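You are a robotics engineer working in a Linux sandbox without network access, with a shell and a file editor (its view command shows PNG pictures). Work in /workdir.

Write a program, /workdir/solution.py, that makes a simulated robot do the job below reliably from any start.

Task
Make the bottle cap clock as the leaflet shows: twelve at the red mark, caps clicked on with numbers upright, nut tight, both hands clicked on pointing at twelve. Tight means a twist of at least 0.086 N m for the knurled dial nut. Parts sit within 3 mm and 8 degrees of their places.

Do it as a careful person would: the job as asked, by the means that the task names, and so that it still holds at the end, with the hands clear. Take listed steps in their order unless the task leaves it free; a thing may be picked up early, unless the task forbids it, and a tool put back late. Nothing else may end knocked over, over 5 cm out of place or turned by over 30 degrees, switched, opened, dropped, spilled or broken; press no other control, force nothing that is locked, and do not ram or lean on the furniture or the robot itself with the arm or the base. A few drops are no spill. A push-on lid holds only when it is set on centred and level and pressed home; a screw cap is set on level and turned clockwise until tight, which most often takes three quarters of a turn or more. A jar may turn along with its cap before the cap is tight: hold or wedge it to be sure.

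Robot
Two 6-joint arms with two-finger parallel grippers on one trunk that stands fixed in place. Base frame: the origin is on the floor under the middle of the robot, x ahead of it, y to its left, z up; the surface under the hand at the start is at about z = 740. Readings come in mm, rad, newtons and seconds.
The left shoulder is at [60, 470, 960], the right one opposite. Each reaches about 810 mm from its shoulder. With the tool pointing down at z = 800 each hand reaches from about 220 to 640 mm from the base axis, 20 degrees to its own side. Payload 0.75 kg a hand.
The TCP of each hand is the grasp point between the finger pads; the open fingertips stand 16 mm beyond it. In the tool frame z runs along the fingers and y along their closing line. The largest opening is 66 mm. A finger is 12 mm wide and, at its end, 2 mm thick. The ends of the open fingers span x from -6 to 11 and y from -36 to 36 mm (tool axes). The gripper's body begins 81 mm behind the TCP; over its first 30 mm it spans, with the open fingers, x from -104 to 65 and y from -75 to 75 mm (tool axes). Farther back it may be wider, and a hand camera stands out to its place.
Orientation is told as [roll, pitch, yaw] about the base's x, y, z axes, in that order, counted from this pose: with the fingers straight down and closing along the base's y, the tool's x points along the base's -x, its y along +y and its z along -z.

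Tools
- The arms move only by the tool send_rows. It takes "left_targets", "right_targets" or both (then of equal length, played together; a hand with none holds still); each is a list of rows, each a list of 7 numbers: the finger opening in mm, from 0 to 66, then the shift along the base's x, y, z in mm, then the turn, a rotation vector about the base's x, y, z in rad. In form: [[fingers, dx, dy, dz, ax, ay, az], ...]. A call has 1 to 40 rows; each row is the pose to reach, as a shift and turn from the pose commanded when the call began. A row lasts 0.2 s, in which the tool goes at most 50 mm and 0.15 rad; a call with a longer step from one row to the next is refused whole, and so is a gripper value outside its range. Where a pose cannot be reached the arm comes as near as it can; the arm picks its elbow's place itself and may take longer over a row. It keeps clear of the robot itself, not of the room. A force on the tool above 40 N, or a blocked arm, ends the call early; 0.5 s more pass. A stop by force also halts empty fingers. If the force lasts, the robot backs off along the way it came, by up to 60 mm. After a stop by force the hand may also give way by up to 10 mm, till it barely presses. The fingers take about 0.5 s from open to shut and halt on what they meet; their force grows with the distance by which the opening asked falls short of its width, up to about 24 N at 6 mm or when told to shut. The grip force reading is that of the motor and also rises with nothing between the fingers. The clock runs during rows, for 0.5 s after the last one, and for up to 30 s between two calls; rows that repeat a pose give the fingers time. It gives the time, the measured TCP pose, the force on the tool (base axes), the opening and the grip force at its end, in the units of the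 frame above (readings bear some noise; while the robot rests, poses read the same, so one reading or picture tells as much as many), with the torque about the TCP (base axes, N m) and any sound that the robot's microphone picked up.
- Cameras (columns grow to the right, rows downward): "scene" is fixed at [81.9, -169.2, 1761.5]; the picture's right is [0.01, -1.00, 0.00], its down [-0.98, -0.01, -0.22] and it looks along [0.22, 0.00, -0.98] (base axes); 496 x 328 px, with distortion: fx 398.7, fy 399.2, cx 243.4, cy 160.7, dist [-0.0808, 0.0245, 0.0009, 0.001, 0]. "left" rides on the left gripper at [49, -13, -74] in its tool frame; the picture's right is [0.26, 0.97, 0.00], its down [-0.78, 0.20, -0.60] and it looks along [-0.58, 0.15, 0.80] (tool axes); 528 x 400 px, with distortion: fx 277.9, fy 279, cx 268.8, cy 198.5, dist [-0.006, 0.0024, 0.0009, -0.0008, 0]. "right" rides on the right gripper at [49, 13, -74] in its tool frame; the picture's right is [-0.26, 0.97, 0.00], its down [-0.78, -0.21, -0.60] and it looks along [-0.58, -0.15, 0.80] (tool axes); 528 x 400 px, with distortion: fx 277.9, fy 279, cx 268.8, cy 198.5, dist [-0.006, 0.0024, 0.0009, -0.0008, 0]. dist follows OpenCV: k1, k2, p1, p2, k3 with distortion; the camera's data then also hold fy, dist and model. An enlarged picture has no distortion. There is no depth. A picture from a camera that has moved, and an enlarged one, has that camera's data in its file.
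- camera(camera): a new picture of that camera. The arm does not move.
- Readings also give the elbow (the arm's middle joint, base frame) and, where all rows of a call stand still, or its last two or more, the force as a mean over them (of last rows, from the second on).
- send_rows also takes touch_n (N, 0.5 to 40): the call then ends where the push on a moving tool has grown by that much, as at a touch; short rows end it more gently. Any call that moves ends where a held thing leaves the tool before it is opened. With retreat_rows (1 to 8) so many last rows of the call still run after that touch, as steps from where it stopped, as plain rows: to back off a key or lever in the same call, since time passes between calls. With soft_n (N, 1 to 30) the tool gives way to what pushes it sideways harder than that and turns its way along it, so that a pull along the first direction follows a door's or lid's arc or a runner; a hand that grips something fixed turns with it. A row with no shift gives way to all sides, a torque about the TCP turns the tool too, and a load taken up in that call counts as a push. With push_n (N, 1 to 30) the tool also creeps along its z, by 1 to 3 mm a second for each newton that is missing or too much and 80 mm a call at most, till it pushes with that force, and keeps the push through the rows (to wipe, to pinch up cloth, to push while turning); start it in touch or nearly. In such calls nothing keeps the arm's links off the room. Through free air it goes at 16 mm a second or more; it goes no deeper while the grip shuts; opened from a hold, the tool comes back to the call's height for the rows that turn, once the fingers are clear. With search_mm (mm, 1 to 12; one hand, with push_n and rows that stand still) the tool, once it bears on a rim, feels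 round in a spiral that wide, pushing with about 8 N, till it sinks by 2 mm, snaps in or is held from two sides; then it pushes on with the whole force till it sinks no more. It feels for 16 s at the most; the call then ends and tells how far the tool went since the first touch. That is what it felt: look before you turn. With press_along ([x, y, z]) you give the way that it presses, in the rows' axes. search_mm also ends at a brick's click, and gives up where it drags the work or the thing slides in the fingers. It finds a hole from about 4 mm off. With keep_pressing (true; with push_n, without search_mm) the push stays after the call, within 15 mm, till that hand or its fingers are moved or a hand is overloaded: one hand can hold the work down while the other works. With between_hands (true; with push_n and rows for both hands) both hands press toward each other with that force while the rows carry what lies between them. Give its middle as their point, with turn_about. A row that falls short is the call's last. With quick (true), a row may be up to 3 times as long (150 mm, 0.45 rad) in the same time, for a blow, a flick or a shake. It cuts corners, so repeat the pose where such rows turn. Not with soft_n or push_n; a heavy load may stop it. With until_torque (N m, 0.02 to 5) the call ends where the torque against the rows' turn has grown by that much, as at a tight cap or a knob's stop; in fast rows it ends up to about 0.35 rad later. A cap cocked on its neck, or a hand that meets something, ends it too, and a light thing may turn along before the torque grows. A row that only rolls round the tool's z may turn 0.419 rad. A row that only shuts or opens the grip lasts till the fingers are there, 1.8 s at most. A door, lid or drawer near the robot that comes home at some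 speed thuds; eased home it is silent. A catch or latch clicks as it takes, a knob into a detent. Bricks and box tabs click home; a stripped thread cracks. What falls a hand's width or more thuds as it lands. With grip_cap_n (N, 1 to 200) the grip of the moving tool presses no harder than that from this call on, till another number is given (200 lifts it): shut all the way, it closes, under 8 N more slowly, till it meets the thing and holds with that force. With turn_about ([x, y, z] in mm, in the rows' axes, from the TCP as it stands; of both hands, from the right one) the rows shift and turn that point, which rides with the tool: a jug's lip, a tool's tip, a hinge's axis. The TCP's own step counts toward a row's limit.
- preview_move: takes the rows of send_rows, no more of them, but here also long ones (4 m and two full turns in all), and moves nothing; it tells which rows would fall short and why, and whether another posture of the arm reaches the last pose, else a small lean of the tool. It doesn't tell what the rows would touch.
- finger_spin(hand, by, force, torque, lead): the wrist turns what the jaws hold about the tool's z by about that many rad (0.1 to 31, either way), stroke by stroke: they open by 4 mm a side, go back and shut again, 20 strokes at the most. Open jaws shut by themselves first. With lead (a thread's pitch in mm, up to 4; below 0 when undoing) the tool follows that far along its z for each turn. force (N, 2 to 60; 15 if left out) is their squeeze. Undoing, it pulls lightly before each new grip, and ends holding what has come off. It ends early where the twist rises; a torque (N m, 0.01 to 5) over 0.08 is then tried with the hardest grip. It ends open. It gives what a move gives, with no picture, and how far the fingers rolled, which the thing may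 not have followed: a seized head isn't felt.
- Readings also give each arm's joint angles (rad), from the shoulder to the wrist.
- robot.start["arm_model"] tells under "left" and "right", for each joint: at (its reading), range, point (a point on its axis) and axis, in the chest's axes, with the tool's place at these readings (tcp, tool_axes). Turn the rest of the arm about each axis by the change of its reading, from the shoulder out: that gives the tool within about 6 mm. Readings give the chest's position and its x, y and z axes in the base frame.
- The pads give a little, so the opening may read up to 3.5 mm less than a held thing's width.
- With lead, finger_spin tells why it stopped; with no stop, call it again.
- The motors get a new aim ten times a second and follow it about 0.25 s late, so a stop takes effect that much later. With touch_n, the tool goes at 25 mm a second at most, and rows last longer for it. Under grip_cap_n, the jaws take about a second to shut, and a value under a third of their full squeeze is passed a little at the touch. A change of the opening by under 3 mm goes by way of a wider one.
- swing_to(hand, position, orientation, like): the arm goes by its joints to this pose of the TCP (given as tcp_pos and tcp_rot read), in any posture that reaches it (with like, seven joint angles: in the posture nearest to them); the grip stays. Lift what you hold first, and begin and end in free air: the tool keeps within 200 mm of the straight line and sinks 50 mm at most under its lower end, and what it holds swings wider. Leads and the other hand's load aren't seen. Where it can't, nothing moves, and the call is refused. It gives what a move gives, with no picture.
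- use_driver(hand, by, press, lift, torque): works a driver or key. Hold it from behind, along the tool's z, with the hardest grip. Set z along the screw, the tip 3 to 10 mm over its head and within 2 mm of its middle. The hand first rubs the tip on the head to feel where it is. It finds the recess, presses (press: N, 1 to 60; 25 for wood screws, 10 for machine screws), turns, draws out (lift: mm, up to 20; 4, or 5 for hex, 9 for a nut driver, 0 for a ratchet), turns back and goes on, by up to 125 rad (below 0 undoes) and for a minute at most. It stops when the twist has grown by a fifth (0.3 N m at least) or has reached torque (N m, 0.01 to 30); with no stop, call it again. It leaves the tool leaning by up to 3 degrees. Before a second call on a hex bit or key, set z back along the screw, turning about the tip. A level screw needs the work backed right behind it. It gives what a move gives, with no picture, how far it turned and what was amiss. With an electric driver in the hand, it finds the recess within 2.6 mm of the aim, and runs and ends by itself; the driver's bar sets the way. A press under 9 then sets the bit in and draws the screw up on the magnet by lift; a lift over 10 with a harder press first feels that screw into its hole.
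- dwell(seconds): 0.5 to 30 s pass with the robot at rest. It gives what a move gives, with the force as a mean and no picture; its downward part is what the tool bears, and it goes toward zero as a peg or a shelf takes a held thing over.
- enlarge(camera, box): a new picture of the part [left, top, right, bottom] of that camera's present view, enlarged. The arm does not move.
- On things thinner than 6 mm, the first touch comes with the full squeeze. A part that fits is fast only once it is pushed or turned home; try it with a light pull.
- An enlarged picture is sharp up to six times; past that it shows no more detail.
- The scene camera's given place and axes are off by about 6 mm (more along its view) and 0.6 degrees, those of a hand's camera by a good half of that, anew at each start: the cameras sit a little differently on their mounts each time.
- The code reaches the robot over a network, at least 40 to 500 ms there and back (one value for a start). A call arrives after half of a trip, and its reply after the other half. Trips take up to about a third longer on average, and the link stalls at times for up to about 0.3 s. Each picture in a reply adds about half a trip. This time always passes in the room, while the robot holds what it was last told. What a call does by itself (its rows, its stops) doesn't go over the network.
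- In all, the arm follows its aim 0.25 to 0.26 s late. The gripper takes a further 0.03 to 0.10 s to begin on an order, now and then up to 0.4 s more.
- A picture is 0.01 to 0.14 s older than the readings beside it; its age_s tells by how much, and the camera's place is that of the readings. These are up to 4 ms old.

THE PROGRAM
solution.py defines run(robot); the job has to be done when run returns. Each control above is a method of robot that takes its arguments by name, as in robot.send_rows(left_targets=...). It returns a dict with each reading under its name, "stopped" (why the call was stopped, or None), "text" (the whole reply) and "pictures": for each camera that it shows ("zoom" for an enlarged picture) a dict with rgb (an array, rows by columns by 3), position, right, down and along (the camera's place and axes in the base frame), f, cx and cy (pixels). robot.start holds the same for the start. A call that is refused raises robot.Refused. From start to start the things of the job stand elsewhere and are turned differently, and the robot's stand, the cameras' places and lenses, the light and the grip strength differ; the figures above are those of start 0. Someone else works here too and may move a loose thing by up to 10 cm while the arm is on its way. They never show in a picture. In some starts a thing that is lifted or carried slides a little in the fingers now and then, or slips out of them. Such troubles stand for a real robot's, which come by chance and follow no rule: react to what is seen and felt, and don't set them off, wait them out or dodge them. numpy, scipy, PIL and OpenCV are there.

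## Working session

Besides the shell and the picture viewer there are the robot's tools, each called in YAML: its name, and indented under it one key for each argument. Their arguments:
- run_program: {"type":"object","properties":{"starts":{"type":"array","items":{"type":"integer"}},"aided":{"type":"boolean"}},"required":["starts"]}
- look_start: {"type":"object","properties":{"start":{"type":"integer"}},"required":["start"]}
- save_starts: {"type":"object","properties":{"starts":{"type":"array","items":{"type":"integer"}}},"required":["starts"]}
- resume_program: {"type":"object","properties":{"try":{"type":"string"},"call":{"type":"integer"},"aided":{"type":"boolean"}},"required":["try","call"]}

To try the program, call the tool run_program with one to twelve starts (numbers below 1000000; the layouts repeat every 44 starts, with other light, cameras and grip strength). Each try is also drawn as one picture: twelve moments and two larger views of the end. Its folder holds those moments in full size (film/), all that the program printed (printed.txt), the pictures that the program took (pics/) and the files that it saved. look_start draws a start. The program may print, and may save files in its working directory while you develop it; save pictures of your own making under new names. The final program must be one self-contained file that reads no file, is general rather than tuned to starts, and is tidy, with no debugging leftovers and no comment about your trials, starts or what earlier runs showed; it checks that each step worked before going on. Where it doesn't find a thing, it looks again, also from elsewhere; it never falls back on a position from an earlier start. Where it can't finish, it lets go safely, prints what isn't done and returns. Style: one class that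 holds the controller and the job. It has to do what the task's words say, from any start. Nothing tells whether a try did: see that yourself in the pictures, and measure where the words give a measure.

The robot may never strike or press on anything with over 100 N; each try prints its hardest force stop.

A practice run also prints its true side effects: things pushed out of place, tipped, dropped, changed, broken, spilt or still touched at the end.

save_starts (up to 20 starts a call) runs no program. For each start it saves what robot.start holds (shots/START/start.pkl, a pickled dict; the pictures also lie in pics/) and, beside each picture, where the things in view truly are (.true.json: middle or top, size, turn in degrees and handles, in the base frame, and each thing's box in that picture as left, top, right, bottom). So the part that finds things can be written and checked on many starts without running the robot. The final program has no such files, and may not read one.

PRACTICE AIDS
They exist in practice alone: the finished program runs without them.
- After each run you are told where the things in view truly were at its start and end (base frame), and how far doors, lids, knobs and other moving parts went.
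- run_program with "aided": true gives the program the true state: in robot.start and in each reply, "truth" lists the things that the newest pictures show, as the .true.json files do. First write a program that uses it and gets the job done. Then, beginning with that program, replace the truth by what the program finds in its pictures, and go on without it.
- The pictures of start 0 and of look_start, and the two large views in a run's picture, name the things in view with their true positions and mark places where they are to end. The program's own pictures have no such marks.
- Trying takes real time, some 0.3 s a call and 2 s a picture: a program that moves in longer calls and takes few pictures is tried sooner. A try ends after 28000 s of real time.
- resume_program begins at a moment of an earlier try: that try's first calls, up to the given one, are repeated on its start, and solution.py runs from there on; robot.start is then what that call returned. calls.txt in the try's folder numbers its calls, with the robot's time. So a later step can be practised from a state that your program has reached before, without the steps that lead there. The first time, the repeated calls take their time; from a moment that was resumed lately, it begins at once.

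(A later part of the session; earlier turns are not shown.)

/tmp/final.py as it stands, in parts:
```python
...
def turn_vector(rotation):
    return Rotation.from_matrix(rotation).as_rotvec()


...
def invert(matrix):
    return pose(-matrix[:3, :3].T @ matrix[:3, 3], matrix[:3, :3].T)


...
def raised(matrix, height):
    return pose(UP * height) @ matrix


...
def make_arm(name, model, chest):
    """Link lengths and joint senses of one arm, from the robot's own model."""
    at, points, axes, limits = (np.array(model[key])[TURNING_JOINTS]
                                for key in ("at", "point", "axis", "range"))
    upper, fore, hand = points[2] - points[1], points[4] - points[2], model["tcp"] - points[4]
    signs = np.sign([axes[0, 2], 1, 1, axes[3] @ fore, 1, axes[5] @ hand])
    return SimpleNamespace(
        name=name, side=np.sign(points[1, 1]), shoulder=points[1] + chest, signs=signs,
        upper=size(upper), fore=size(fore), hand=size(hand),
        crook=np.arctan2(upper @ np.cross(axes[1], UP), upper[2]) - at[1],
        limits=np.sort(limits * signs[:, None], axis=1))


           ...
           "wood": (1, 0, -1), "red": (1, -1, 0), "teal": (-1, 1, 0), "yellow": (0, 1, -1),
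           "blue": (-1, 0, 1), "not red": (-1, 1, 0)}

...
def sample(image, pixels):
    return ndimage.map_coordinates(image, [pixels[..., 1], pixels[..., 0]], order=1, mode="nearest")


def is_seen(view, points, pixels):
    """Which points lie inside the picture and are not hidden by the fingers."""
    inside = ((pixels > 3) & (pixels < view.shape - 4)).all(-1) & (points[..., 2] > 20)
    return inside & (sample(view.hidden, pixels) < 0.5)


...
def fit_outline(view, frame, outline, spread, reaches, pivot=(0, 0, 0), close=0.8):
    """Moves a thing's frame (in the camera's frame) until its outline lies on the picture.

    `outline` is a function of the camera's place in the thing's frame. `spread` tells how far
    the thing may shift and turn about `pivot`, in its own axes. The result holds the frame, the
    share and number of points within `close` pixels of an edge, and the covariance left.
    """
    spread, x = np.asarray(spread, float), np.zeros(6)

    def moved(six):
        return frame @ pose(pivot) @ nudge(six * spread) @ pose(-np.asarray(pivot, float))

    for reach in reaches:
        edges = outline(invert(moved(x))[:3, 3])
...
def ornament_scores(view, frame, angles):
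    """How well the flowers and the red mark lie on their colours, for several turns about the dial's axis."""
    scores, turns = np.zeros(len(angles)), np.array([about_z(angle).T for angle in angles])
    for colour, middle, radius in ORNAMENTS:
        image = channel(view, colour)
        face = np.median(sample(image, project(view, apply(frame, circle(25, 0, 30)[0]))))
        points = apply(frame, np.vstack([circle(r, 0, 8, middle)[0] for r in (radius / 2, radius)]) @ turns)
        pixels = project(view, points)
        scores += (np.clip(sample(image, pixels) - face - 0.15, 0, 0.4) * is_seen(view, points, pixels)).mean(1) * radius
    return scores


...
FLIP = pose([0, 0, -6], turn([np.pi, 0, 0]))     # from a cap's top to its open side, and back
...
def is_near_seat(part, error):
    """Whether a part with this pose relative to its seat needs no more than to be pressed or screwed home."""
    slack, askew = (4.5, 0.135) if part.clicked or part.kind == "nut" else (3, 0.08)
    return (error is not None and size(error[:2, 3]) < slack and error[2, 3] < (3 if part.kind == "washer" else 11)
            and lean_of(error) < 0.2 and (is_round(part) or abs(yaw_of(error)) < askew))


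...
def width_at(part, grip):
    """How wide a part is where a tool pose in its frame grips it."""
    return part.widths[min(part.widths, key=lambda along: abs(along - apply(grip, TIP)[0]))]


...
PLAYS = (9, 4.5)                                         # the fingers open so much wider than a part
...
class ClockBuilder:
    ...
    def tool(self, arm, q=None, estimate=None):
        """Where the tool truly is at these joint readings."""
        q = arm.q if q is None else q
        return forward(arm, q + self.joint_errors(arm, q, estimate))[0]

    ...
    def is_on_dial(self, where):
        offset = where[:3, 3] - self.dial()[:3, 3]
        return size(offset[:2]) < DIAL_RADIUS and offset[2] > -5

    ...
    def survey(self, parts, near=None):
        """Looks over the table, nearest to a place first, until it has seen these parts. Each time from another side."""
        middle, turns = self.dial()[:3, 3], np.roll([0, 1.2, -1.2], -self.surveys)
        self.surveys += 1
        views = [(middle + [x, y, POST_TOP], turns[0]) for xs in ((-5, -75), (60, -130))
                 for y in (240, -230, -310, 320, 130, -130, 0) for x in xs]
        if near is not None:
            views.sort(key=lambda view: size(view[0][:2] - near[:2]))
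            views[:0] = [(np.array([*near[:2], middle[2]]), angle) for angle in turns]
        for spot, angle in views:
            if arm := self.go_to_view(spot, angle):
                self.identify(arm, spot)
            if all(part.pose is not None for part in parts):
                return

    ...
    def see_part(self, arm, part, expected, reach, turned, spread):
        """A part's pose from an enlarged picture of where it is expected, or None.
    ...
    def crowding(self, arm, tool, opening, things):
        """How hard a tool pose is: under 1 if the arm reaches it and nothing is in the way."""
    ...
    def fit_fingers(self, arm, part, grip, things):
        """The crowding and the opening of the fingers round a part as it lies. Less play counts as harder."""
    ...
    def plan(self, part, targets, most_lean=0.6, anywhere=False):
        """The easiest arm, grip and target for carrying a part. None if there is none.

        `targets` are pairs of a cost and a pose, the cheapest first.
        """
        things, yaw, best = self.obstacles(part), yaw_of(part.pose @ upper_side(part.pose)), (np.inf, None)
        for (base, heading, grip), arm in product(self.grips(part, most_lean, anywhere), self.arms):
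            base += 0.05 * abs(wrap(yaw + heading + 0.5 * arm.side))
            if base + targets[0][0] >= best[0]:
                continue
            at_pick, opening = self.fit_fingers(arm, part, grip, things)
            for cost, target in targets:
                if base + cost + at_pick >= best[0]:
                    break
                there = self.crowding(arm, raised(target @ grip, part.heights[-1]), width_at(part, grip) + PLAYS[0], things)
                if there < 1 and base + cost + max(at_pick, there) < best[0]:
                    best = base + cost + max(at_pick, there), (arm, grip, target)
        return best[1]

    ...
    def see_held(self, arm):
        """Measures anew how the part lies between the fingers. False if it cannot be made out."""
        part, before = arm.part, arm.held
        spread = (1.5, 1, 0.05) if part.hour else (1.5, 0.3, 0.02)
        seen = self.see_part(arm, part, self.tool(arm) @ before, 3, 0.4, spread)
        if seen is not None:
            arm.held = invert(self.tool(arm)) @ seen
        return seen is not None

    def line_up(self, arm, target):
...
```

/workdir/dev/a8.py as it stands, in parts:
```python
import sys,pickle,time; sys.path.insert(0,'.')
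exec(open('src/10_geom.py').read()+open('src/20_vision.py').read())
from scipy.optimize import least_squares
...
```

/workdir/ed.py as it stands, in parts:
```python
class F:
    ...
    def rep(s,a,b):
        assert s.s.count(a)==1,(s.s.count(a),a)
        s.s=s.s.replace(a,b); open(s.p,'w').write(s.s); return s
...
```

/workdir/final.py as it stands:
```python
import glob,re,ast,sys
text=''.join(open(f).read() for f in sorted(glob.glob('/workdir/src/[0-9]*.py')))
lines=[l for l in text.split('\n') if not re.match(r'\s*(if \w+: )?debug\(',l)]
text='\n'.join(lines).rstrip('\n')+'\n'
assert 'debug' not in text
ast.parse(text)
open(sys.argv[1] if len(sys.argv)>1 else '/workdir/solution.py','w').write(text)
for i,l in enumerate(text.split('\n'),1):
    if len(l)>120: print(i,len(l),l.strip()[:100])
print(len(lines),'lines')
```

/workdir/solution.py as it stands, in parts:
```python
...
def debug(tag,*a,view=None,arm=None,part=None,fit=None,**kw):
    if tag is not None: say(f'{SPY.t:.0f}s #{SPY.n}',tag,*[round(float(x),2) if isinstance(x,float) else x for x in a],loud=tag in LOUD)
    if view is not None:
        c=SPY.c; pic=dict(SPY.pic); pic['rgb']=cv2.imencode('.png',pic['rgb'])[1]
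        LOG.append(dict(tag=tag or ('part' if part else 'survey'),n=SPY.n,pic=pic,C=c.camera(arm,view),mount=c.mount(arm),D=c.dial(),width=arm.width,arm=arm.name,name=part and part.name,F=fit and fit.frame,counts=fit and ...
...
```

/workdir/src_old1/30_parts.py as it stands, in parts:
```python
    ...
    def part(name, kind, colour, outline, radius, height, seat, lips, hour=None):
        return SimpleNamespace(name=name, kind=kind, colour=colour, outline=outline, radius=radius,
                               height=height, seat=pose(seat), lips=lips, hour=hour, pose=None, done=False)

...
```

```bash
cd /workdir && cat src/70_steps.py; cat ed.py
```

```text
    # ---- the job

    def bring_dial(self, parts, reach=EASY_REACH, urgent=False):
        """Draws the dial to where it covers none of these parts and their seats are within a reach.

        Unless that is urgent, it has to gain much. For the hands it goes back toward its own place.
        True if the dial was moved.
        """
        dial, shoulders = self.dial(), np.array([arm.shoulder[:2] for arm in self.arms])
        here, gap, reach = dial[:2, 3], 16 + 16 * urgent, reach - 25 * urgent
        home, homing = here - self.drawn, 4 if parts[0].kind == "hand" and not urgent else 0.3
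        lying = [part for part in self.parts if not part.done and part.pose is not None and not self.is_on_dial(part.pose)]
        solid = np.array([part.stand[:2, 3] for part in self.parts if part.stand is not None]
                         + [part.pose[:2, 3] for part in lying] + [here + 1000])
        wanted = [(place[:2], part.radius) for part in parts if any(part is other for other in lying)
                  for place in cylinders_of(part, part.pose, 0)[::3]]
        for part in parts if urgent else []:
            if part.pose is None:
                way = (min(solid - here, key=size) if part.lost_at is None else part.lost_at[:2] - here) + 1e-6
                wanted.append((here + way * min(1, DIAL_RADIUS / size(way)), part.radius))

        def trouble(middle):
            excess = [max(DIAL_RADIUS + radius + gap - size(middle - place), 0) for place, radius in wanted]
            for part in parts:
                reaches = np.linalg.norm(middle + (dial[:3, :3] @ part.seat[:3, 3])[:2] - shoulders, axis=1)
                if not part.hour and any(part is other for other in lying):
                    reaches = reaches[np.linalg.norm(part.pose[:2, 3] - shoulders, axis=1).argmin()]
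                excess.append(max(reaches.min() - reach, 0))
            return 3 * size(excess) + 0.1 * size(middle - here) + homing * max(size(middle - home) - 38, 0)

        def is_free(middle):
            distances = np.linalg.norm(np.linspace(here, middle, 6)[:, None] - solid, axis=2)
            return (size(middle - home) <= max(DIAL_LEEWAY + 20 * urgent, size(here - home))
                    and min(self.nearest_x, here[0]) <= middle[0] <= max(home[0], here[0])
                    and (distances >= np.minimum(distances[0], STAND_GAP)).all())

        shifts = np.arange(-100, 101, 5)
        best = min(filter(is_free, (here + shift for shift in product(shifts, shifts))), key=trouble)
        debug('bring', here, best, trouble(here), trouble(best), urgent)
        return trouble(best) < trouble(here) - (5 if urgent else 40) and self.move_dial(best)

    def hand_over(self, part):
        """Lays a part on the dial's face, from where it is easier to carry on. False if that gains nothing."""
        dial, handy = self.dial(), self.has_room(part, part.pose, self.obstacles(part))
        targets = [(cost, place) for cost, place in self.room_on_dial(part)
                   if not handy or cost < self.lay_cost(part.pose) - 0.5]
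        plan = targets and self.plan(part, targets, anywhere=True)
        if not plan:
            return False
        arm, grip, target = plan
        debug('hand over', part.name, arm.name, lean_of(grip @ pose(rotation=TOOL_DOWN)), np.degrees(yaw_of(target)))
        self.pick(arm, part, grip)
        self.find_dial([arm])
        self.set_down(arm, self.dial() @ invert(dial) @ target)
        return True

    def carry(self, part):
        """Carries a part toward its seat. Gives its pose relative to the seat if it has been put there."""
        seats = [part.seat @ pose(rotation=about_z(k * np.pi / 6)) for k in range(12 if is_round(part) else 1)]
        plan = self.plan(part, [(0, self.dial() @ seat) for seat in seats])
        if plan is None:
            if part.hour and self.hand_over(part) or self.bring_dial([part], urgent=True) or self.hand_over(part):
                return None
            self.lose(part, part.pose[:3, 3])
            raise Setback(f"no arm can carry the {part.name} to its place")
        arm, grip, target = plan
        debug('plan', part.name, arm.name, lean_of(grip @ pose(rotation=TOOL_DOWN)), np.degrees(yaw_of(part.pose @ grip @ pose(rotation=TOOL_DOWN))))
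        target = invert(self.dial()) @ target
        self.pick(arm, part, grip)
        self.put_on(arm, target)
        return self.misplacement(arm, part)

    def advance(self, part):
        """Takes the next steps with a part. True once it is seen, and heard or felt, to be fast in its place."""
        if self.reply["time"] > TIME_LIMIT:
            raise Setback("it takes too long")
        if not self.dial_known:
            self.find_dial()
        if part.pose is None:
            self.survey([part], part.lost_at)
        if part.pose is None:
            self.bring_dial([part], urgent=True)
            raise Setback(f"the {part.name} is nowhere to be seen")
        if is_overturned(part.pose):
            self.turn_over(part)
            return False
        error = invert(self.dial() @ part.seat) @ part.pose
        if not is_near_seat(part, error) or part.presses >= 2 and not part.clicked:
            error = self.carry(part)
            if is_near_seat(part, error) and part.kind == "nut" and part.fell and error[2, 3] < 3:
                part.pose = part.pose @ FLIP     # it has slid past the thread
                return False
        if is_near_seat(part, error) and part.kind == "nut":
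            self.tighten(part)
            return True
        if is_near_seat(part, error) and not is_fast(part, error):
            error = self.misplacement(self.press_home(part), part)
            if is_near_seat(part, error) and part.kind == "hand" and part.fell and part.presses >= 2 and not part.clicked:
                part.pose = part.pose @ FLIP     # it does not catch this way up
        return is_fast(part, error)

    def recover(self):
        """Empties the hands and lifts them after a setback."""
        self.dial_known = False
        for arm in sorted(self.arms, key=self.holds):
            for _ in range(2):
                with suppress(Setback):
                    if self.holds(arm):
                        self.lay_aside(arm)
            if arm.part:
                self.lose(arm.part, apply(self.tool(arm), TIP))
                arm.part = None
            if not arm.parked:
                self.back_off(arm)

    def persist(self, step, *arguments):
        """Repeats a step until it tells that it is done, starting afresh after each setback."""
        reason = None
        for _ in range(14):
            try:
                if reason:
                    self.recover()
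                reason = None
                if step(*arguments):
                    return
            except (Setback, self.robot.Refused) as setback:
                reason = Setback(setback)
                debug('SETBACK', setback)
        raise reason or Setback(f"the {self.in_work.name} does not stay in its place")

    def prepare(self):
        """Gets to know the arms' errors, the dial and the parts."""
        for arm in self.arms:
            self.park(arm)
        for arm in reversed(self.arms):
            if not arm.calibrated:
                self.calibrate(arm)
        self.survey(self.parts)
        rows = sorted(part.pose[0, 3] for part in self.parts if part.hour and part.pose is not None)
        self.nearest_x = rows[2] + 8 if len(rows) > 8 else self.dial()[0, 3]
        return True

    def make_room(self, part):
        """Brings the dial to where the remaining parts of this kind are easy to put on."""
        if not self.dial_known:
            self.find_dial()
        self.bring_dial([other for other in self.parts if not other.done and other.kind == part.kind])
        return True

    def assemble(self, part):
        self.in_work = part
        self.persist(self.make_room, part)
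        self.persist(self.advance, part)
        part.done = True

    def inspect(self):
        """Looks over the finished clock. A part that has left its place counts as not done."""
        self.dial_known = False
        self.find_dial()
        for part in self.parts:
            if part.hour or part is self.parts[-1]:
                arm = self.go_to_view(self.place_of(part)[:3, 3] - 25 * UP) if part.done else None
                if arm:
                    part.done = is_fast(part, self.misplacement(arm, part))
        return True

    def withdraw(self):
        """Lets go of everything and takes both hands clear."""
        self.recover()
        for arm in self.arms:
            self.park(arm)
        return True

    def build(self):
        try:
            self.persist(self.prepare)
            for _ in range(2):
                if undone := [part for part in self.parts if not part.done]:
                    for part in undone:
                        self.assemble(part)
                    self.persist(self.inspect)
        except Setback as reason:
            print(f"Stopped, because {reason}.")
        with suppress(Setback):
            self.persist(self.withdraw)
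        undone = [part.name for part in self.parts if not part.done]
        print(f"Not done: {', '.join(undone)}." if undone else "The clock is made.")


def run(robot):
    ClockBuilder(robot).build()
class F:
    def __init__(s,p): s.p='/workdir/src/'+p; s.s=open(s.p).read()
    def rep(s,a,b):
        assert s.s.count(a)==1,(s.s.count(a),a)
        s.s=s.s.replace(a,b); open(s.p,'w').write(s.s); return s
    def between(s,a,b,new):
        i=s.s.index(a); j=s.s.index(b,i); s.s=s.s[:i]+new+s.s[j:]; open(s.p,'w').write(s.s); return s
```

```bash
cd /workdir && cp -r src src_027 && grep -n "covariance" src/20_vision.py dev/*.py | head; grep -n "\.covariance" src/*.py | grep -v "self\.covariance" ; python - <<'E'
from ed import F
F('20_vision.py').rep('''"blue": (-1, 0, 1), "not red": (-1, 1, 0)}''','''"blue": (-1, 0, 1)}''')
F('20_vision.py').rep('''        scores += (np.clip(sample(image, pixels) - face - 0.15, 0, 0.4) * is_seen(view, points, pixels)).mean(1) * radius
''','''        strengths = np.clip(sample(image, pixels) - face - 0.15, 0, 0.4) * is_seen(view, points, pixels)
        scores += strengths.mean(1) * radius
''')
F('20_vision.py').rep('''The result holds the frame, the
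    share and number of points within `close` pixels of an edge, and the covariance left.''','''The result holds the frame and the
    share and number of points within `close` pixels of an edge, in all and edge by edge.''')
F('20_vision.py').rep('''    return SimpleNamespace(
        frame=moved(x), hits=int(hits.sum()), share=hits.sum() / max(seen.sum(), 1),
        counts=[(int(hits[g].sum()), int(seen[g].sum())) for g in groups],
        covariance=np.linalg.inv(normal) * np.outer(spread, spread))
''','''    return SimpleNamespace(frame=moved(x), hits=int(hits.sum()), share=hits.sum() / max(seen.sum(), 1),
                           counts=[(int(hits[g].sum()), int(seen[g].sum())) for g in groups])
''')
F('60_job.py').rep('''        """Looks over the table, nearest to a place first, until it has seen these parts. Each time from another side."""''','''        """Looks over the table, near a place first, until it has seen these parts. Each time from another side."""''')
F('60_job.py').rep('''            at_pick, opening = self.fit_fingers(arm, part, grip, things)
''','''            at_pick, opening = self.fit_fingers(arm, part, grip, things)[0], width_at(part, grip) + PLAYS[0]
''')
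F('60_job.py').rep('''there = self.crowding(arm, raised(target @ grip, part.heights[-1]), width_at(part, grip) + PLAYS[0], things)''','''there = self.crowding(arm, raised(target @ grip, part.heights[-1]), opening, things)''')
F('60_job.py').rep('''        part, before = arm.part, arm.held
        spread = (1.5, 1, 0.05) if part.hour else (1.5, 0.3, 0.02)
        seen = self.see_part(arm, part, self.tool(arm) @ before, 3, 0.4, spread)
        if seen is not None:
            arm.held = invert(self.tool(arm)) @ seen
        debug('  held', arm.width, seen is not None, (invert(before) @ arm.held)[:3, 3], turn_vector((invert(before) @ arm.held)[:3, :3]) * 57.3)
''','''        spread = (1.5, 1, 0.05) if arm.part.hour else (1.5, 0.3, 0.02)
        seen = self.see_part(arm, arm.part, self.tool(arm) @ arm.held, 3, 0.4, spread)
        debug('  held', arm.width, seen is not None, seen is not None and (invert(self.tool(arm) @ arm.held) @ seen)[:3, 3], seen is not None and turn_vector((invert(self.tool(arm) @ arm.held) @ seen)[:3, :3]) * 57.3)
        if seen is not None:
            arm.held = invert(self.tool(arm)) @ seen
''')
F('70_steps.py').rep('''        lying = [part for part in self.parts if not part.done and part.pose is not None and not self.is_on_dial(part.pose)]
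''','''        lying = [part for part in self.parts
                 if not part.done and part.pose is not None and not self.is_on_dial(part.pose)]
''')
F('70_steps.py').rep('''            if is_near_seat(part, error) and part.kind == "hand" and part.fell and part.presses >= 2 and not part.clicked:
                part.pose = part.pose @ FLIP     # it does not catch this way up
''','''            is_loose = is_near_seat(part, error) and part.presses >= 2 and not part.clicked
            if is_loose and part.kind == "hand" and part.fell:
                part.pose = part.pose @ FLIP     # it does not catch this way up
''')
E
grep -n "not red" src/*.py; python final.py && rm -f trace.txt && python -c "import solution; print('ok')" && python -m pyflakes solution.py 2>&1 | head; cp -r src src_028; cp solution.py sol_028.py
```

```text
src/20_vision.py:144:    share and number of points within `close` pixels of an edge, and the covariance left.
src/20_vision.py:172:        covariance=np.linalg.inv(normal) * np.outer(spread, spread))
dev/t20.py:38:                d=copy.copy(c); d.arms=[copy.copy(a) for a in c.arms]; d.parts=[copy.copy(q) for q in c.parts]; d.estimate=c.estimate.copy(); d.drawn=c.drawn.copy(); d.covariance=c.covariance.copy(); d.ev=[]
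1931 lines
ok
python3.13: No module named pyflakes
```

```bash
cd /workdir && python - <<'E'
import ast,re,builtins,collections
src=open('solution.py').read(); t=ast.parse(src)
loads=collections.Counter(n.id for n in ast.walk(t) if isinstance(n,ast.Name) and isinstance(n.ctx,ast.Load))
attrs=collections.Counter(n.attr for n in ast.walk(t) if isinstance(n,ast.Attribute) and isinstance(n.ctx,ast.Load))
for n in ast.walk(t):
    if isinstance(n,(ast.FunctionDef,ast.ClassDef)) and not loads[n.name] and not attrs[n.name]: print('unused def',n.name)
for n in t.body:
    if isinstance(n,ast.Assign):
        for x in ast.walk(n):
            if isinstance(x,ast.Name) and isinstance(x.ctx,ast.Store) and not loads[x.id]: print('unused const',x.id)
for f in ast.walk(t):
    if isinstance(f,ast.FunctionDef):
        st={x.id for x in ast.walk(f) if isinstance(x,ast.Name) and isinstance(x.ctx,ast.Store)}|{a.arg for a in f.args.args}
        ld={x.id for x in ast.walk(f) if isinstance(x,ast.Name) and isinstance(x.ctx,ast.Load)}
        if st-ld-{'_'}: print(f.name,'unused',st-ld-{'_'})
stores={x.attr for x in ast.walk(t) if isinstance(x,ast.Attribute) and isinstance(x.ctx,ast.Store)}
print('attrs never read',stores-set(attrs))
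# undefined names
defined=set(dir(builtins))|{n.id for n in ast.walk(t) if isinstance(n,ast.Name) and isinstance(n.ctx,ast.Store)}|{n.name for n in ast.walk(t) if isinstance(n,(ast.FunctionDef,ast.ClassDef))}|{a.arg for n in ast.walk(t) if isinstance(n,ast.arguments) for a in n.args+([n.vararg] if n.vararg else [])+([n.kwarg] if n.kwarg else [])}|{(a.asname or a.name) for n in ast.walk(t) if isinstance(n,(ast.Import,ast.ImportFrom)) for a in n.names}|{n.name for n in ast.walk(t) if isinstance(n,ast.ExceptHandler)}
print('undefined',set(loads)-defined)
E
```

```text
unused def __init__
aim unused {'self'}
load unused {'self'}
holds unused {'self'}
lose unused {'self'}
attrs never read set()
undefined set()
```

run_program:
  starts: [290,292,293,294,295,297,298,299,300,302,303,304]

```text
start 290: the program ran to its end; ended at 1594 s after 1138 calls; force stops 0; side effects: none; picture: runs/028_start290/film.png
truly, at the start (base frame, mm): clock dial middle [480.0, -5.0, 773.0], turned -90.0 degrees; brass washer middle [459.0, 300.0, 758.0], turned 90.0 degrees; number one cap middle [476.0, -177.0, 760.0], turned -70.0 degrees; number two cap middle [545.0, 168.0, 760.0], turned -125.0 degrees; number three cap middle [476.0, -242.0, 760.0], turned -82.0 degrees; number four cap middle [405.0, 167.0, 760.0], turned -35.0 degrees; number five cap middle [545.0, 233.0, 760.0], turned -105.0 degrees; number six cap middle [546.0, -176.0, 760.0], turned -60.0 degrees; number seven cap middle [405.0, 232.0, 760.0], turned -150.0 degrees; number eight cap middle [546.0, -241.0, 760.0], turned -78.0 degrees; number nine cap middle [475.0, 167.0, 760.0], turned -115.0 degrees; number ten cap middle [406.0, -177.0, 760.0], turned -50.0 degrees; number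 eleven cap middle [406.0, -242.0, 760.0], turned -98.0 degrees; number twelve cap middle [475.0, 232.0, 760.0], turned -135.0 degrees; knurled dial nut middle [529.0, 300.0, 758.0], turned 90.0 degrees; hour hand middle [432.0, -310.0, 760.0], turned -90.0 degrees
truly, at the end (base frame, mm): clock dial middle [405.0, -46.0, 773.0], turned -90.0 degrees; number one cap middle [486.0, -92.0, 778.0], turned -89.0 degrees; number two cap middle [452.0, -127.0, 778.0], turned -89.0 degrees; number three cap middle [405.0, -140.0, 778.0], turned -88.0 degrees; number four cap middle [358.0, -128.0, 778.0], turned -91.0 degrees; number five cap middle [324.0, -94.0, 778.0], turned -90.0 degrees; number six cap middle [311.0, -47.0, 778.0], turned -89.0 degrees; number seven cap middle [323.0, 0.0, 778.0], turned -90.0 degrees; number eight cap middle [357.0, 35.0, 778.0], turned -88.0 degrees; number nine cap middle [404.0, 48.0, 778.0], turned -89.0 degrees; number ten cap middle [451.0, 36.0, 778.0], turned -89.0 degrees; number eleven cap middle [486.0, 2.0, 778.0], turned -89.0 degrees; number twelve cap middle [499.0, -45.0, 778.0], turned -89.0 degrees; knurled dial nut middle [405.0, -46.0, 780.0], turned 32.0 degrees; hour hand middle [421.0, -46.0, 787.0], turned -90.0 degrees; minute hand middle [432.0, -46.0, 793.0], turned -90.0 degrees
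The clock is made.

start 292: the program ran to its end; ended at 1575 s after 1037 calls; force stops 0; side effects: none; picture: runs/028_start292/film.png
truly, at the start (base frame, mm): clock dial middle [378.0, -23.0, 773.0], turned -90.0 degrees; brass washer middle [359.0, 282.0, 758.0], turned 90.0 degrees; number one cap middle [373.0, -195.0, 760.0], turned -70.0 degrees; number two cap middle [444.0, 149.0, 760.0], turned -125.0 degrees; number three cap middle [373.0, -260.0, 760.0], turned -82.0 degrees; number four cap middle [304.0, 149.0, 760.0], turned -35.0 degrees; number five cap middle [444.0, 214.0, 760.0], turned -105.0 degrees; number six cap middle [443.0, -195.0, 760.0], turned -60.0 degrees; number seven cap middle [304.0, 214.0, 760.0], turned -150.0 degrees; number eight cap middle [443.0, -260.0, 760.0], turned -78.0 degrees; number nine cap middle [374.0, 149.0, 760.0], turned -115.0 degrees; number ten cap middle [303.0, -195.0, 760.0], turned -50.0 degrees; number eleven cap middle [303.0, -260.0, 760.0], turned -98.0 degrees; number twelve cap middle [374.0, 214.0, 760.0], turned -135.0 degrees; knurled dial nut middle [429.0, 282.0, 758.0], turned 90.0 degrees; hour hand middle [329.0, -328.0, 760.0], turned -90.0 degrees
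truly, at the end (base frame, mm): clock dial middle [373.0, -41.0, 773.0], turned -90.0 degrees; number one cap middle [454.0, -88.0, 778.0], turned -90.0 degrees; number two cap middle [420.0, -122.0, 778.0], turned -86.0 degrees; number three cap middle [373.0, -135.0, 778.0], turned -89.0 degrees; number four cap middle [326.0, -122.0, 778.0], turned -91.0 degrees; number five cap middle [291.0, -87.0, 778.0], turned -91.0 degrees; number six cap middle [279.0, -40.0, 778.0], turned -91.0 degrees; number seven cap middle [292.0, 7.0, 778.0], turned -91.0 degrees; number eight cap middle [327.0, 41.0, 778.0], turned -90.0 degrees; number nine cap middle [374.0, 53.0, 778.0], turned -91.0 degrees; number ten cap middle [421.0, 40.0, 778.0], turned -90.0 degrees; number eleven cap middle [455.0, 6.0, 778.0], turned -88.0 degrees; number twelve cap middle [467.0, -41.0, 778.0], turned -89.0 degrees; knurled dial nut middle [373.0, -41.0, 780.0], turned 34.0 degrees; hour hand middle [389.0, -41.0, 787.0], turned -90.0 degrees; minute hand middle [400.0, -41.0, 793.0], turned -90.0 degrees
The clock is made.

start 293: the program ran to its end; ended at 1819 s after 1136 calls; force stops 0; side effects: none; picture: runs/028_start293/film.png
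truly, at the start (base frame, mm): clock dial middle [481.0, -8.0, 773.0], turned -90.0 degrees; brass washer middle [462.0, 297.0, 758.0], turned 90.0 degrees; number one cap middle [475.0, -180.0, 760.0], turned -70.0 degrees; number two cap middle [546.0, 164.0, 760.0], turned -125.0 degrees; number three cap middle [475.0, -245.0, 760.0], turned -82.0 degrees; number four cap middle [406.0, 164.0, 760.0], turned -35.0 degrees; number five cap middle [546.0, 229.0, 760.0], turned -105.0 degrees; number six cap middle [545.0, -180.0, 760.0], turned -60.0 degrees; number seven cap middle [406.0, 229.0, 760.0], turned -150.0 degrees; number eight cap middle [545.0, -245.0, 760.0], turned -78.0 degrees; number nine cap middle [476.0, 164.0, 760.0], turned -115.0 degrees; number ten cap middle [405.0, -180.0, 760.0], turned -50.0 degrees; number eleven cap middle [405.0, -245.0, 760.0], turned -98.0 degrees; number twelve cap middle [476.0, 229.0, 760.0], turned -135.0 degrees; knurled dial nut middle [532.0, 297.0, 758.0], turned 90.0 degrees; hour hand middle [431.0, -313.0, 760.0], turned -90.0 degrees
truly, at the end (base frame, mm): clock dial middle [445.0, -21.0, 773.0], turned -93.0 degrees; number one cap middle [524.0, -71.0, 778.0], turned -93.0 degrees; number two cap middle [488.0, -104.0, 778.0], turned -92.0 degrees; number three cap middle [440.0, -115.0, 778.0], turned -93.0 degrees; number four cap middle [394.0, -100.0, 778.0], turned -93.0 degrees; number five cap middle [361.0, -64.0, 778.0], turned -93.0 degrees; number six cap middle [351.0, -17.0, 778.0], turned -93.0 degrees; number seven cap middle [365.0, 30.0, 778.0], turned -93.0 degrees; number eight cap middle [401.0, 63.0, 778.0], turned -95.0 degrees; number nine cap middle [449.0, 73.0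, 778.0], turned -93.0 degrees; number ten cap middle [495.0, 59.0, 778.0], turned -92.0 degrees; number eleven cap middle [528.0, 23.0, 778.0], turned -93.0 degrees; number twelve cap middle [539.0, -25.0, 778.0], turned -92.0 degrees; knurled dial nut middle [445.0, -21.0, 780.0], turned 59.0 degrees; hour hand middle [461.0, -21.0, 787.0], turned -93.0 degrees; minute hand middle [472.0, -22.0, 793.0], turned -93.0 degrees
The clock is made.

start 294: the program ran to its end; ended at 1608 s after 1146 calls; force stops 0; side effects: none; picture: runs/028_start294/film.png
truly, at the start (base frame, mm): clock dial middle [375.0, -9.0, 773.0], turned -90.0 degrees; brass washer middle [356.0, 296.0, 758.0], turned 90.0 degrees; number one cap middle [370.0, -181.0, 760.0], turned -70.0 degrees; number two cap middle [441.0, 163.0, 760.0], turned -125.0 degrees; number three cap middle [370.0, -246.0, 760.0], turned -82.0 degrees; number four cap middle [301.0, 163.0, 760.0], turned -35.0 degrees; number five cap middle [441.0, 228.0, 760.0], turned -105.0 degrees; number six cap middle [440.0, -181.0, 760.0], turned -60.0 degrees; number seven cap middle [301.0, 228.0, 760.0], turned -150.0 degrees; number eight cap middle [440.0, -246.0, 760.0], turned -78.0 degrees; number nine cap middle [371.0, 163.0, 760.0], turned -115.0 degrees; number ten cap middle [300.0, -181.0, 760.0], turned -50.0 degrees; number eleven cap middle [300.0, -246.0, 760.0], turned -98.0 degrees; number twelve cap middle [371.0, 228.0, 760.0], turned -135.0 degrees; knurled dial nut middle [426.0, 296.0, 758.0], turned 90.0 degrees; hour hand middle [326.0, -314.0, 760.0], turned -90.0 degrees
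truly, at the end (base frame, mm): clock dial middle [359.0, -36.0, 773.0], turned -96.0 degrees; number one cap middle [435.0, -91.0, 778.0], turned -96.0 degrees; number two cap middle [397.0, -121.0, 778.0], turned -95.0 degrees; number three cap middle [349.0, -129.0, 778.0], turned -96.0 degrees; number four cap middle [304.0, -112.0, 778.0], turned -96.0 degrees; number five cap middle [273.0, -74.0, 778.0], turned -96.0 degrees; number six cap middle [265.0, -26.0, 778.0], turned -96.0 degrees; number seven cap middle [283.0, 19.0, 778.0], turned -96.0 degrees; number eight cap middle [320.0, 50.0, 778.0], turned -95.0 degrees; number nine cap middle [368.0, 58.0, 778.0], turned -100.0 degrees; number ten cap middle [414.0, 41.0, 778.0], turned -99.0 degrees; number eleven cap middle [445.0, 3.0, 778.0], turned -93.0 degrees; number twelve cap middle [452.0, -45.0, 778.0], turned -97.0 degrees; knurled dial nut middle [359.0, -36.0, 780.0], turned 58.0 degrees; hour hand middle [375.0, -37.0, 787.0], turned -96.0 degrees; minute hand middle [386.0, -38.0, 793.0], turned -96.0 degrees
The clock is made.

start 295: the program ran to its end; ended at 1787 s after 1172 calls; force stops 0; side effects: none; picture: runs/028_start295/film.png
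truly, at the start (base frame, mm): clock dial middle [475.0, -25.0, 773.0], turned -90.0 degrees; brass washer middle [455.0, 280.0, 758.0], turned 90.0 degrees; number one cap middle [470.0, -197.0, 760.0], turned -70.0 degrees; number two cap middle [540.0, 147.0, 760.0], turned -125.0 degrees; number three cap middle [470.0, -262.0, 760.0], turned -82.0 degrees; number four cap middle [400.0, 147.0, 760.0], turned -35.0 degrees; number five cap middle [540.0, 212.0, 760.0], turned -105.0 degrees; number six cap middle [540.0, -197.0, 760.0], turned -60.0 degrees; number seven cap middle [400.0, 212.0, 760.0], turned -150.0 degrees; number eight cap middle [540.0, -262.0, 760.0], turned -78.0 degrees; number nine cap middle [470.0, 147.0, 760.0], turned -115.0 degrees; number ten cap middle [400.0, -197.0, 760.0], turned -50.0 degrees; number eleven cap middle [400.0, -262.0, 760.0], turned -98.0 degrees; number twelve cap middle [470.0, 212.0, 760.0], turned -135.0 degrees; knurled dial nut middle [525.0, 280.0, 758.0], turned 90.0 degrees; hour hand middle [426.0, -330.0, 760.0], turned -90.0 degrees
truly, at the end (base frame, mm): clock dial middle [443.0, -40.0, 773.0], turned -94.0 degrees; number one cap middle [521.0, -92.0, 778.0], turned -94.0 degrees; number two cap middle [484.0, -124.0, 778.0], turned -93.0 degrees; number three cap middle [436.0, -134.0, 778.0], turned -93.0 degrees; number four cap middle [390.0, -118.0, 778.0], turned -93.0 degrees; number five cap middle [358.0, -81.0, 778.0], turned -94.0 degrees; number six cap middle [349.0, -33.0, 778.0], turned -94.0 degrees; number seven cap middle [365.0, 13.0, 778.0], turned -95.0 degrees; number eight cap middle [401.0, 45.0, 778.0], turned -93.0 degrees; number nine cap middle [449.0, 54.0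, 778.0], turned -94.0 degrees; number ten cap middle [495.0, 38.0, 778.0], turned -97.0 degrees; number eleven cap middle [527.0, 2.0, 778.0], turned -94.0 degrees; number twelve cap middle [536.0, -46.0, 778.0], turned -94.0 degrees; knurled dial nut middle [443.0, -40.0, 780.0], turned 31.0 degrees; hour hand middle [459.0, -41.0, 787.0], turned -94.0 degrees; minute hand middle [469.0, -42.0, 793.0], turned -94.0 degrees
The clock is made.

start 297: the program ran to its end; ended at 1575 s after 1173 calls; force stops 0; side effects: none; picture: runs/028_start297/film.png
truly, at the start (base frame, mm): clock dial middle [419.0, -99.0, 773.0], turned -89.0 degrees; brass washer middle [393.0, 205.0, 758.0], turned 91.0 degrees; number one cap middle [418.0, -271.0, 760.0], turned -69.0 degrees; number two cap middle [480.0, 74.0, 760.0], turned -124.0 degrees; number three cap middle [420.0, -336.0, 760.0], turned -81.0 degrees; number four cap middle [341.0, 71.0, 760.0], turned -34.0 degrees; number five cap middle [479.0, 139.0, 760.0], turned -104.0 degrees; number six cap middle [488.0, -270.0, 760.0], turned -59.0 degrees; number seven cap middle [339.0, 136.0, 760.0], turned -149.0 degrees; number eight cap middle [490.0, -335.0, 760.0], turned -77.0 degrees; number nine cap middle [411.0, 72.0, 760.0], turned -114.0 degrees; number ten cap middle [348.0, -273.0, 760.0], turned -49.0 degrees; number eleven cap middle [350.0, -338.0, 760.0], turned -97.0 degrees; number twelve cap middle [409.0, 137.0, 760.0], turned -134.0 degrees; hour hand middle [377.0, -405.0, 760.0], turned -89.0 degrees; minute hand middle [483.0, -403.0, 760.0], turned -89.0 degrees
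truly, at the end (base frame, mm): clock dial middle [405.0, -70.0, 773.0], turned -87.0 degrees; number one cap middle [488.0, -113.0, 778.0], turned -86.0 degrees; number two cap middle [456.0, -149.0, 778.0], turned -87.0 degrees; number three cap middle [409.0, -164.0, 778.0], turned -87.0 degrees; number four cap middle [362.0, -154.0, 778.0], turned -88.0 degrees; number five cap middle [326.0, -121.0, 778.0], turned -87.0 degrees; number six cap middle [311.0, -74.0, 778.0], turned -88.0 degrees; number seven cap middle [321.0, -27.0, 778.0], turned -88.0 degrees; number eight cap middle [354.0, 9.0, 778.0], turned -89.0 degrees; number nine cap middle [400.0, 24.0, 778.0], turned -88.0 degrees; number ten cap middle [448.0, 14.0, 778.0], turned -87.0 degrees; number eleven cap middle [484.0, -19.0, 778.0], turned -87.0 degrees; number twelve cap middle [499.0, -66.0, 778.0], turned -87.0 degrees; knurled dial nut middle [405.0, -70.0, 780.0], turned -24.0 degrees; hour hand middle [421.0, -69.0, 787.0], turned -87.0 degrees; minute hand middle [432.0, -69.0, 793.0], turned -88.0 degrees
The clock is made.

start 298: the program ran to its end; ended at 1646 s after 1045 calls; force stops 0; side effects: none; picture: runs/028_start298/film.png
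truly, at the start (base frame, mm): clock dial middle [425.0, -75.0, 773.0], turned -90.0 degrees; brass washer middle [405.0, 230.0, 758.0], turned 90.0 degrees; number one cap middle [420.0, -247.0, 760.0], turned -70.0 degrees; number two cap middle [490.0, 97.0, 760.0], turned -125.0 degrees; number three cap middle [420.0, -312.0, 760.0], turned -82.0 degrees; number four cap middle [350.0, 97.0, 760.0], turned -35.0 degrees; number five cap middle [490.0, 162.0, 760.0], turned -105.0 degrees; number six cap middle [490.0, -247.0, 760.0], turned -60.0 degrees; number seven cap middle [350.0, 162.0, 760.0], turned -150.0 degrees; number eight cap middle [490.0, -312.0, 760.0], turned -78.0 degrees; number nine cap middle [420.0, 97.0, 760.0], turned -115.0 degrees; number ten cap middle [350.0, -247.0, 760.0], turned -50.0 degrees; number eleven cap middle [350.0, -312.0, 760.0], turned -98.0 degrees; number twelve cap middle [420.0, 162.0, 760.0], turned -135.0 degrees; knurled dial nut middle [475.0, 230.0, 758.0], turned 90.0 degrees; hour hand middle [376.0, -380.0, 760.0], turned -90.0 degrees
truly, at the end (base frame, mm): clock dial middle [418.0, -76.0, 773.0], turned -90.0 degrees; number one cap middle [500.0, -124.0, 778.0], turned -90.0 degrees; number two cap middle [465.0, -158.0, 778.0], turned -90.0 degrees; number three cap middle [418.0, -170.0, 778.0], turned -90.0 degrees; number four cap middle [371.0, -157.0, 778.0], turned -91.0 degrees; number five cap middle [337.0, -123.0, 778.0], turned -91.0 degrees; number six cap middle [324.0, -76.0, 778.0], turned -90.0 degrees; number seven cap middle [337.0, -29.0, 778.0], turned -93.0 degrees; number eight cap middle [372.0, 5.0, 778.0], turned -90.0 degrees; number nine cap middle [419.0, 18.0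, 778.0], turned -91.0 degrees; number ten cap middle [466.0, 5.0, 778.0], turned -90.0 degrees; number eleven cap middle [500.0, -30.0, 778.0], turned -89.0 degrees; number twelve cap middle [512.0, -77.0, 778.0], turned -90.0 degrees; knurled dial nut middle [418.0, -76.0, 780.0], turned -37.0 degrees; hour hand middle [434.0, -76.0, 787.0], turned -90.0 degrees; minute hand middle [445.0, -76.0, 793.0], turned -90.0 degrees
The clock is made.

start 299: the program ran to its end; ended at 1662 s after 1147 calls; force stops 0; side effects: none; picture: runs/028_start299/film.png
truly, at the start (base frame, mm): clock dial middle [411.0, -6.0, 773.0], turned -90.0 degrees; brass washer middle [388.0, 299.0, 758.0], turned 90.0 degrees; number one cap middle [408.0, -178.0, 760.0], turned -70.0 degrees; number two cap middle [475.0, 166.0, 760.0], turned -125.0 degrees; number three cap middle [408.0, -243.0, 760.0], turned -82.0 degrees; number four cap middle [335.0, 165.0, 760.0], turned -35.0 degrees; number five cap middle [474.0, 231.0, 760.0], turned -105.0 degrees; number six cap middle [478.0, -178.0, 760.0], turned -60.0 degrees; number seven cap middle [334.0, 230.0, 760.0], turned -150.0 degrees; number eight cap middle [478.0, -243.0, 760.0], turned -78.0 degrees; number nine cap middle [405.0, 166.0, 760.0], turned -115.0 degrees; number ten cap middle [338.0, -179.0, 760.0], turned -50.0 degrees; number eleven cap middle [338.0, -244.0, 760.0], turned -98.0 degrees; number twelve cap middle [404.0, 231.0, 760.0], turned -135.0 degrees; knurled dial nut middle [458.0, 299.0, 758.0], turned 90.0 degrees; hour hand middle [365.0, -312.0, 760.0], turned -90.0 degrees
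truly, at the end (base frame, mm): clock dial middle [402.0, -7.0, 773.0], turned -91.0 degrees; number one cap middle [483.0, -55.0, 778.0], turned -89.0 degrees; number three cap middle [401.0, -101.0, 778.0], turned -91.0 degrees; number four cap middle [354.0, -87.0, 778.0], turned -92.0 degrees; number five cap middle [320.0, -52.0, 778.0], turned -90.0 degrees; number six cap middle [308.0, -5.0, 778.0], turned -92.0 degrees; number seven cap middle [321.0, 42.0, 778.0], turned -91.0 degrees; number eight cap middle [356.0, 76.0, 778.0], turned -91.0 degrees; number nine cap middle [404.0, 87.0, 778.0], turned -91.0 degrees; number ten cap middle [450.0, 74.0, 778.0], turned -90.0 degrees; number eleven cap middle [484.0, 39.0, 778.0], turned -90.0 degrees; number twelve cap middle [496.0, -8.0, 778.0], turned -89.0 degrees; knurled dial nut middle [402.0, -7.0, 780.0], turned 29.0 degrees; hour hand middle [418.0, -7.0, 787.0], turned -91.0 degrees; minute hand middle [429.0, -7.0, 793.0], turned -91.0 degrees; teal t-shirt middle [609.0, -528.0, 776.0], its own corners (two of the hem, then the upper outer ends) [[605.0, -449.0, 745.0], [613.0, -521.0, 745.0], [511.0, -577.0, 745.0], [686.0, -473.0, 745.0]], the middle of its top edge [586.0, -612.0, 749.0], 20% lying open
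The clock is made.

start 300: the program ran to its end; ended at 1474 s after 1043 calls; force stops 0; side effects: none; picture: runs/028_start300/film.png
truly, at the start (base frame, mm): clock dial middle [417.0, -116.0, 773.0], turned -91.0 degrees; brass washer middle [403.0, 190.0, 758.0], turned 89.0 degrees; number one cap middle [408.0, -288.0, 760.0], turned -71.0 degrees; number two cap middle [485.0, 55.0, 760.0], turned -126.0 degrees; number three cap middle [407.0, -352.0, 760.0], turned -83.0 degrees; number four cap middle [346.0, 58.0, 760.0], turned -36.0 degrees; number five cap middle [487.0, 120.0, 760.0], turned -106.0 degrees; number six cap middle [478.0, -289.0, 760.0], turned -61.0 degrees; number seven cap middle [347.0, 123.0, 760.0], turned -151.0 degrees; number eight cap middle [477.0, -354.0, 760.0], turned -79.0 degrees; number nine cap middle [415.0, 56.0, 760.0], turned -116.0 degrees; number ten cap middle [338.0, -286.0, 760.0], turned -51.0 degrees; number eleven cap middle [337.0, -351.0, 760.0], turned -99.0 degrees; number twelve cap middle [417.0, 121.0, 760.0], turned -136.0 degrees; knurled dial nut middle [473.0, 188.0, 758.0], turned 89.0 degrees; hour hand middle [362.0, -420.0, 760.0], turned -91.0 degrees
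truly, at the end (base frame, mm): clock dial middle [382.0, -91.0, 773.0], turned -93.0 degrees; brass washer middle [382.0, -90.0, 776.0], turned 5.0 degrees; number one cap middle [461.0, -141.0, 778.0], turned -93.0 degrees; number two cap middle [425.0, -174.0, 778.0], turned -91.0 degrees; number three cap middle [377.0, -184.0, 778.0], turned -94.0 degrees; number four cap middle [331.0, -170.0, 778.0], turned -93.0 degrees; number five cap middle [298.0, -134.0, 778.0], turned -92.0 degrees; number six cap middle [288.0, -86.0, 778.0], turned -93.0 degrees; number seven cap middle [303.0, -40.0, 778.0], turned -96.0 degrees; number eight cap middle [339.0, -7.0, 778.0], turned -93.0 degrees; number ten cap middle [433.0, -12.0, 778.0], turned -95.0 degrees; number eleven cap middle [465.0, -48.0, 778.0], turned -97.0 degrees; number twelve cap middle [476.0, -95.0, 778.0], turned -93.0 degrees; knurled dial nut middle [382.0, -91.0, 780.0], turned -33.0 degrees; hour hand middle [398.0, -91.0, 787.0], turned -93.0 degrees; minute hand middle [409.0, -92.0, 793.0], turned -93.0 degrees
The clock is made.

start 302: the program ran to its end; ended at 1522 s after 1044 calls; force stops 0; side effects: none; picture: runs/028_start302/film.png
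truly, at the start (base frame, mm): clock dial middle [419.0, -60.0, 773.0], turned -91.0 degrees; brass washer middle [404.0, 245.0, 758.0], turned 89.0 degrees; number one cap middle [412.0, -232.0, 760.0], turned -71.0 degrees; number two cap middle [487.0, 111.0, 760.0], turned -126.0 degrees; number three cap middle [411.0, -297.0, 760.0], turned -83.0 degrees; number four cap middle [347.0, 113.0, 760.0], turned -36.0 degrees; number five cap middle [488.0, 176.0, 760.0], turned -106.0 degrees; number six cap middle [482.0, -233.0, 760.0], turned -61.0 degrees; number seven cap middle [348.0, 178.0, 760.0], turned -151.0 degrees; number eight cap middle [481.0, -298.0, 760.0], turned -79.0 degrees; number nine cap middle [417.0, 112.0, 760.0], turned -116.0 degrees; number ten cap middle [342.0, -231.0, 760.0], turned -51.0 degrees; number eleven cap middle [341.0, -296.0, 760.0], turned -99.0 degrees; number twelve cap middle [418.0, 177.0, 760.0], turned -136.0 degrees; knurled dial nut middle [474.0, 244.0, 758.0], turned 89.0 degrees; hour hand middle [366.0, -365.0, 760.0], turned -91.0 degrees
truly, at the end (base frame, mm): clock dial middle [352.0, -86.0, 773.0], turned -89.0 degrees; number one cap middle [434.0, -132.0, 778.0], turned -89.0 degrees; number two cap middle [400.0, -167.0, 778.0], turned -88.0 degrees; number three cap middle [353.0, -180.0, 778.0], turned -88.0 degrees; number four cap middle [306.0, -168.0, 778.0], turned -90.0 degrees; number five cap middle [271.0, -134.0, 778.0], turned -89.0 degrees; number six cap middle [258.0, -87.0, 778.0], turned -90.0 degrees; number seven cap middle [270.0, -40.0, 778.0], turned -85.0 degrees; number eight cap middle [304.0, -5.0, 778.0], turned -89.0 degrees; number nine cap middle [350.0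, 8.0, 778.0], turned -90.0 degrees; number ten cap middle [398.0, -4.0, 778.0], turned -89.0 degrees; number eleven cap middle [432.0, -38.0, 778.0], turned -89.0 degrees; number twelve cap middle [446.0, -85.0, 778.0], turned -90.0 degrees; knurled dial nut middle [352.0, -86.0, 780.0], turned -6.0 degrees; hour hand middle [368.0, -86.0, 787.0], turned -90.0 degrees; minute hand middle [379.0, -86.0, 793.0], turned -90.0 degrees
The clock is made.

start 303: the program ran to its end; ended at 1865 s after 1230 calls; force stops 0; side effects: none; picture: runs/028_start303/film.png
truly, at the start (base frame, mm): clock dial middle [425.0, -65.0, 773.0], turned -89.0 degrees; brass washer middle [401.0, 240.0, 758.0], turned 91.0 degrees; number one cap middle [422.0, -237.0, 760.0], turned -69.0 degrees; number two cap middle [488.0, 108.0, 760.0], turned -124.0 degrees; number three cap middle [422.0, -302.0, 760.0], turned -81.0 degrees; number four cap middle [348.0, 106.0, 760.0], turned -34.0 degrees; number five cap middle [487.0, 173.0, 760.0], turned -104.0 degrees; number six cap middle [492.0, -236.0, 760.0], turned -59.0 degrees; number seven cap middle [347.0, 171.0, 760.0], turned -149.0 degrees; number eight cap middle [492.0, -301.0, 760.0], turned -77.0 degrees; number nine cap middle [418.0, 107.0, 760.0], turned -114.0 degrees; number ten cap middle [352.0, -238.0, 760.0], turned -49.0 degrees; number eleven cap middle [352.0, -303.0, 760.0], turned -97.0 degrees; number twelve cap middle [417.0, 172.0, 760.0], turned -134.0 degrees; knurled dial nut middle [471.0, 241.0, 758.0], turned 91.0 degrees; hour hand middle [379.0, -370.0, 760.0], turned -89.0 degrees
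truly, at the end (base frame, mm): clock dial middle [405.0, -78.0, 773.0], turned -98.0 degrees; number one cap middle [480.0, -135.0, 778.0], turned -98.0 degrees; number two cap middle [441.0, -165.0, 778.0], turned -96.0 degrees; number three cap middle [393.0, -171.0, 778.0], turned -97.0 degrees; number four cap middle [348.0, -152.0, 778.0], turned -96.0 degrees; number five cap middle [318.0, -113.0, 778.0], turned -98.0 degrees; number six cap middle [312.0, -65.0, 778.0], turned -98.0 degrees; number seven cap middle [331.0, -20.0, 778.0], turned -98.0 degrees; number eight cap middle [370.0, 9.0, 778.0], turned -98.0 degrees; number nine cap middle [418.0, 16.0, 778.0], turned -98.0 degrees; number ten cap middle [463.0, -3.0, 778.0], turned -97.0 degrees; number eleven cap middle [492.0, -42.0, 778.0], turned -98.0 degrees; number twelve cap middle [499.0, -90.0, 778.0], turned -98.0 degrees; knurled dial nut middle [405.0, -78.0, 780.0], turned -48.0 degrees; hour hand middle [421.0, -80.0, 787.0], turned -98.0 degrees; minute hand middle [432.0, -81.0, 793.0], turned -98.0 degrees
The clock is made.

start 304: the program ran to its end; ended at 1897 s after 1225 calls; force stops 0; side effects: none; picture: runs/028_start304/film.png
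truly, at the start (base frame, mm): clock dial middle [423.0, -20.0, 773.0], turned -91.0 degrees; brass washer middle [410.0, 285.0, 758.0], turned 89.0 degrees; number one cap middle [414.0, -192.0, 760.0], turned -71.0 degrees; number two cap middle [492.0, 150.0, 760.0], turned -126.0 degrees; number three cap middle [412.0, -257.0, 760.0], turned -83.0 degrees; number four cap middle [352.0, 154.0, 760.0], turned -36.0 degrees; number five cap middle [494.0, 215.0, 760.0], turned -106.0 degrees; number six cap middle [484.0, -194.0, 760.0], turned -61.0 degrees; number seven cap middle [354.0, 218.0, 760.0], turned -151.0 degrees; number eight cap middle [482.0, -259.0, 760.0], turned -79.0 degrees; number nine cap middle [422.0, 152.0, 760.0], turned -116.0 degrees; number ten cap middle [344.0, -190.0, 760.0], turned -51.0 degrees; number eleven cap middle [342.0, -255.0, 760.0], turned -99.0 degrees; number twelve cap middle [424.0, 217.0, 760.0], turned -136.0 degrees; knurled dial nut middle [480.0, 283.0, 758.0], turned 89.0 degrees; hour hand middle [366.0, -324.0, 760.0], turned -91.0 degrees
truly, at the end (base frame, mm): clock dial middle [410.0, -23.0, 773.0], turned -91.0 degrees; number one cap middle [490.0, -71.0, 778.0], turned -91.0 degrees; number two cap middle [455.0, -105.0, 778.0], turned -91.0 degrees; number three cap middle [408.0, -117.0, 778.0], turned -91.0 degrees; number four cap middle [361.0, -104.0, 778.0], turned -91.0 degrees; number five cap middle [327.0, -69.0, 778.0], turned -91.0 degrees; number six cap middle [316.0, -22.0, 778.0], turned -91.0 degrees; number seven cap middle [329.0, 25.0, 778.0], turned -91.0 degrees; number eight cap middle [364.0, 59.0, 778.0], turned -91.0 degrees; number nine cap middle [411.0, 71.0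, 778.0], turned -92.0 degrees; number ten cap middle [458.0, 58.0, 778.0], turned -92.0 degrees; number eleven cap middle [492.0, 23.0, 778.0], turned -91.0 degrees; number twelve cap middle [504.0, -24.0, 778.0], turned -91.0 degrees; knurled dial nut middle [410.0, -23.0, 780.0], turned 62.0 degrees; hour hand middle [426.0, -23.0, 787.0], turned -91.0 degrees; minute hand middle [437.0, -23.0, 793.0], turned -91.0 degrees
The clock is made.
```

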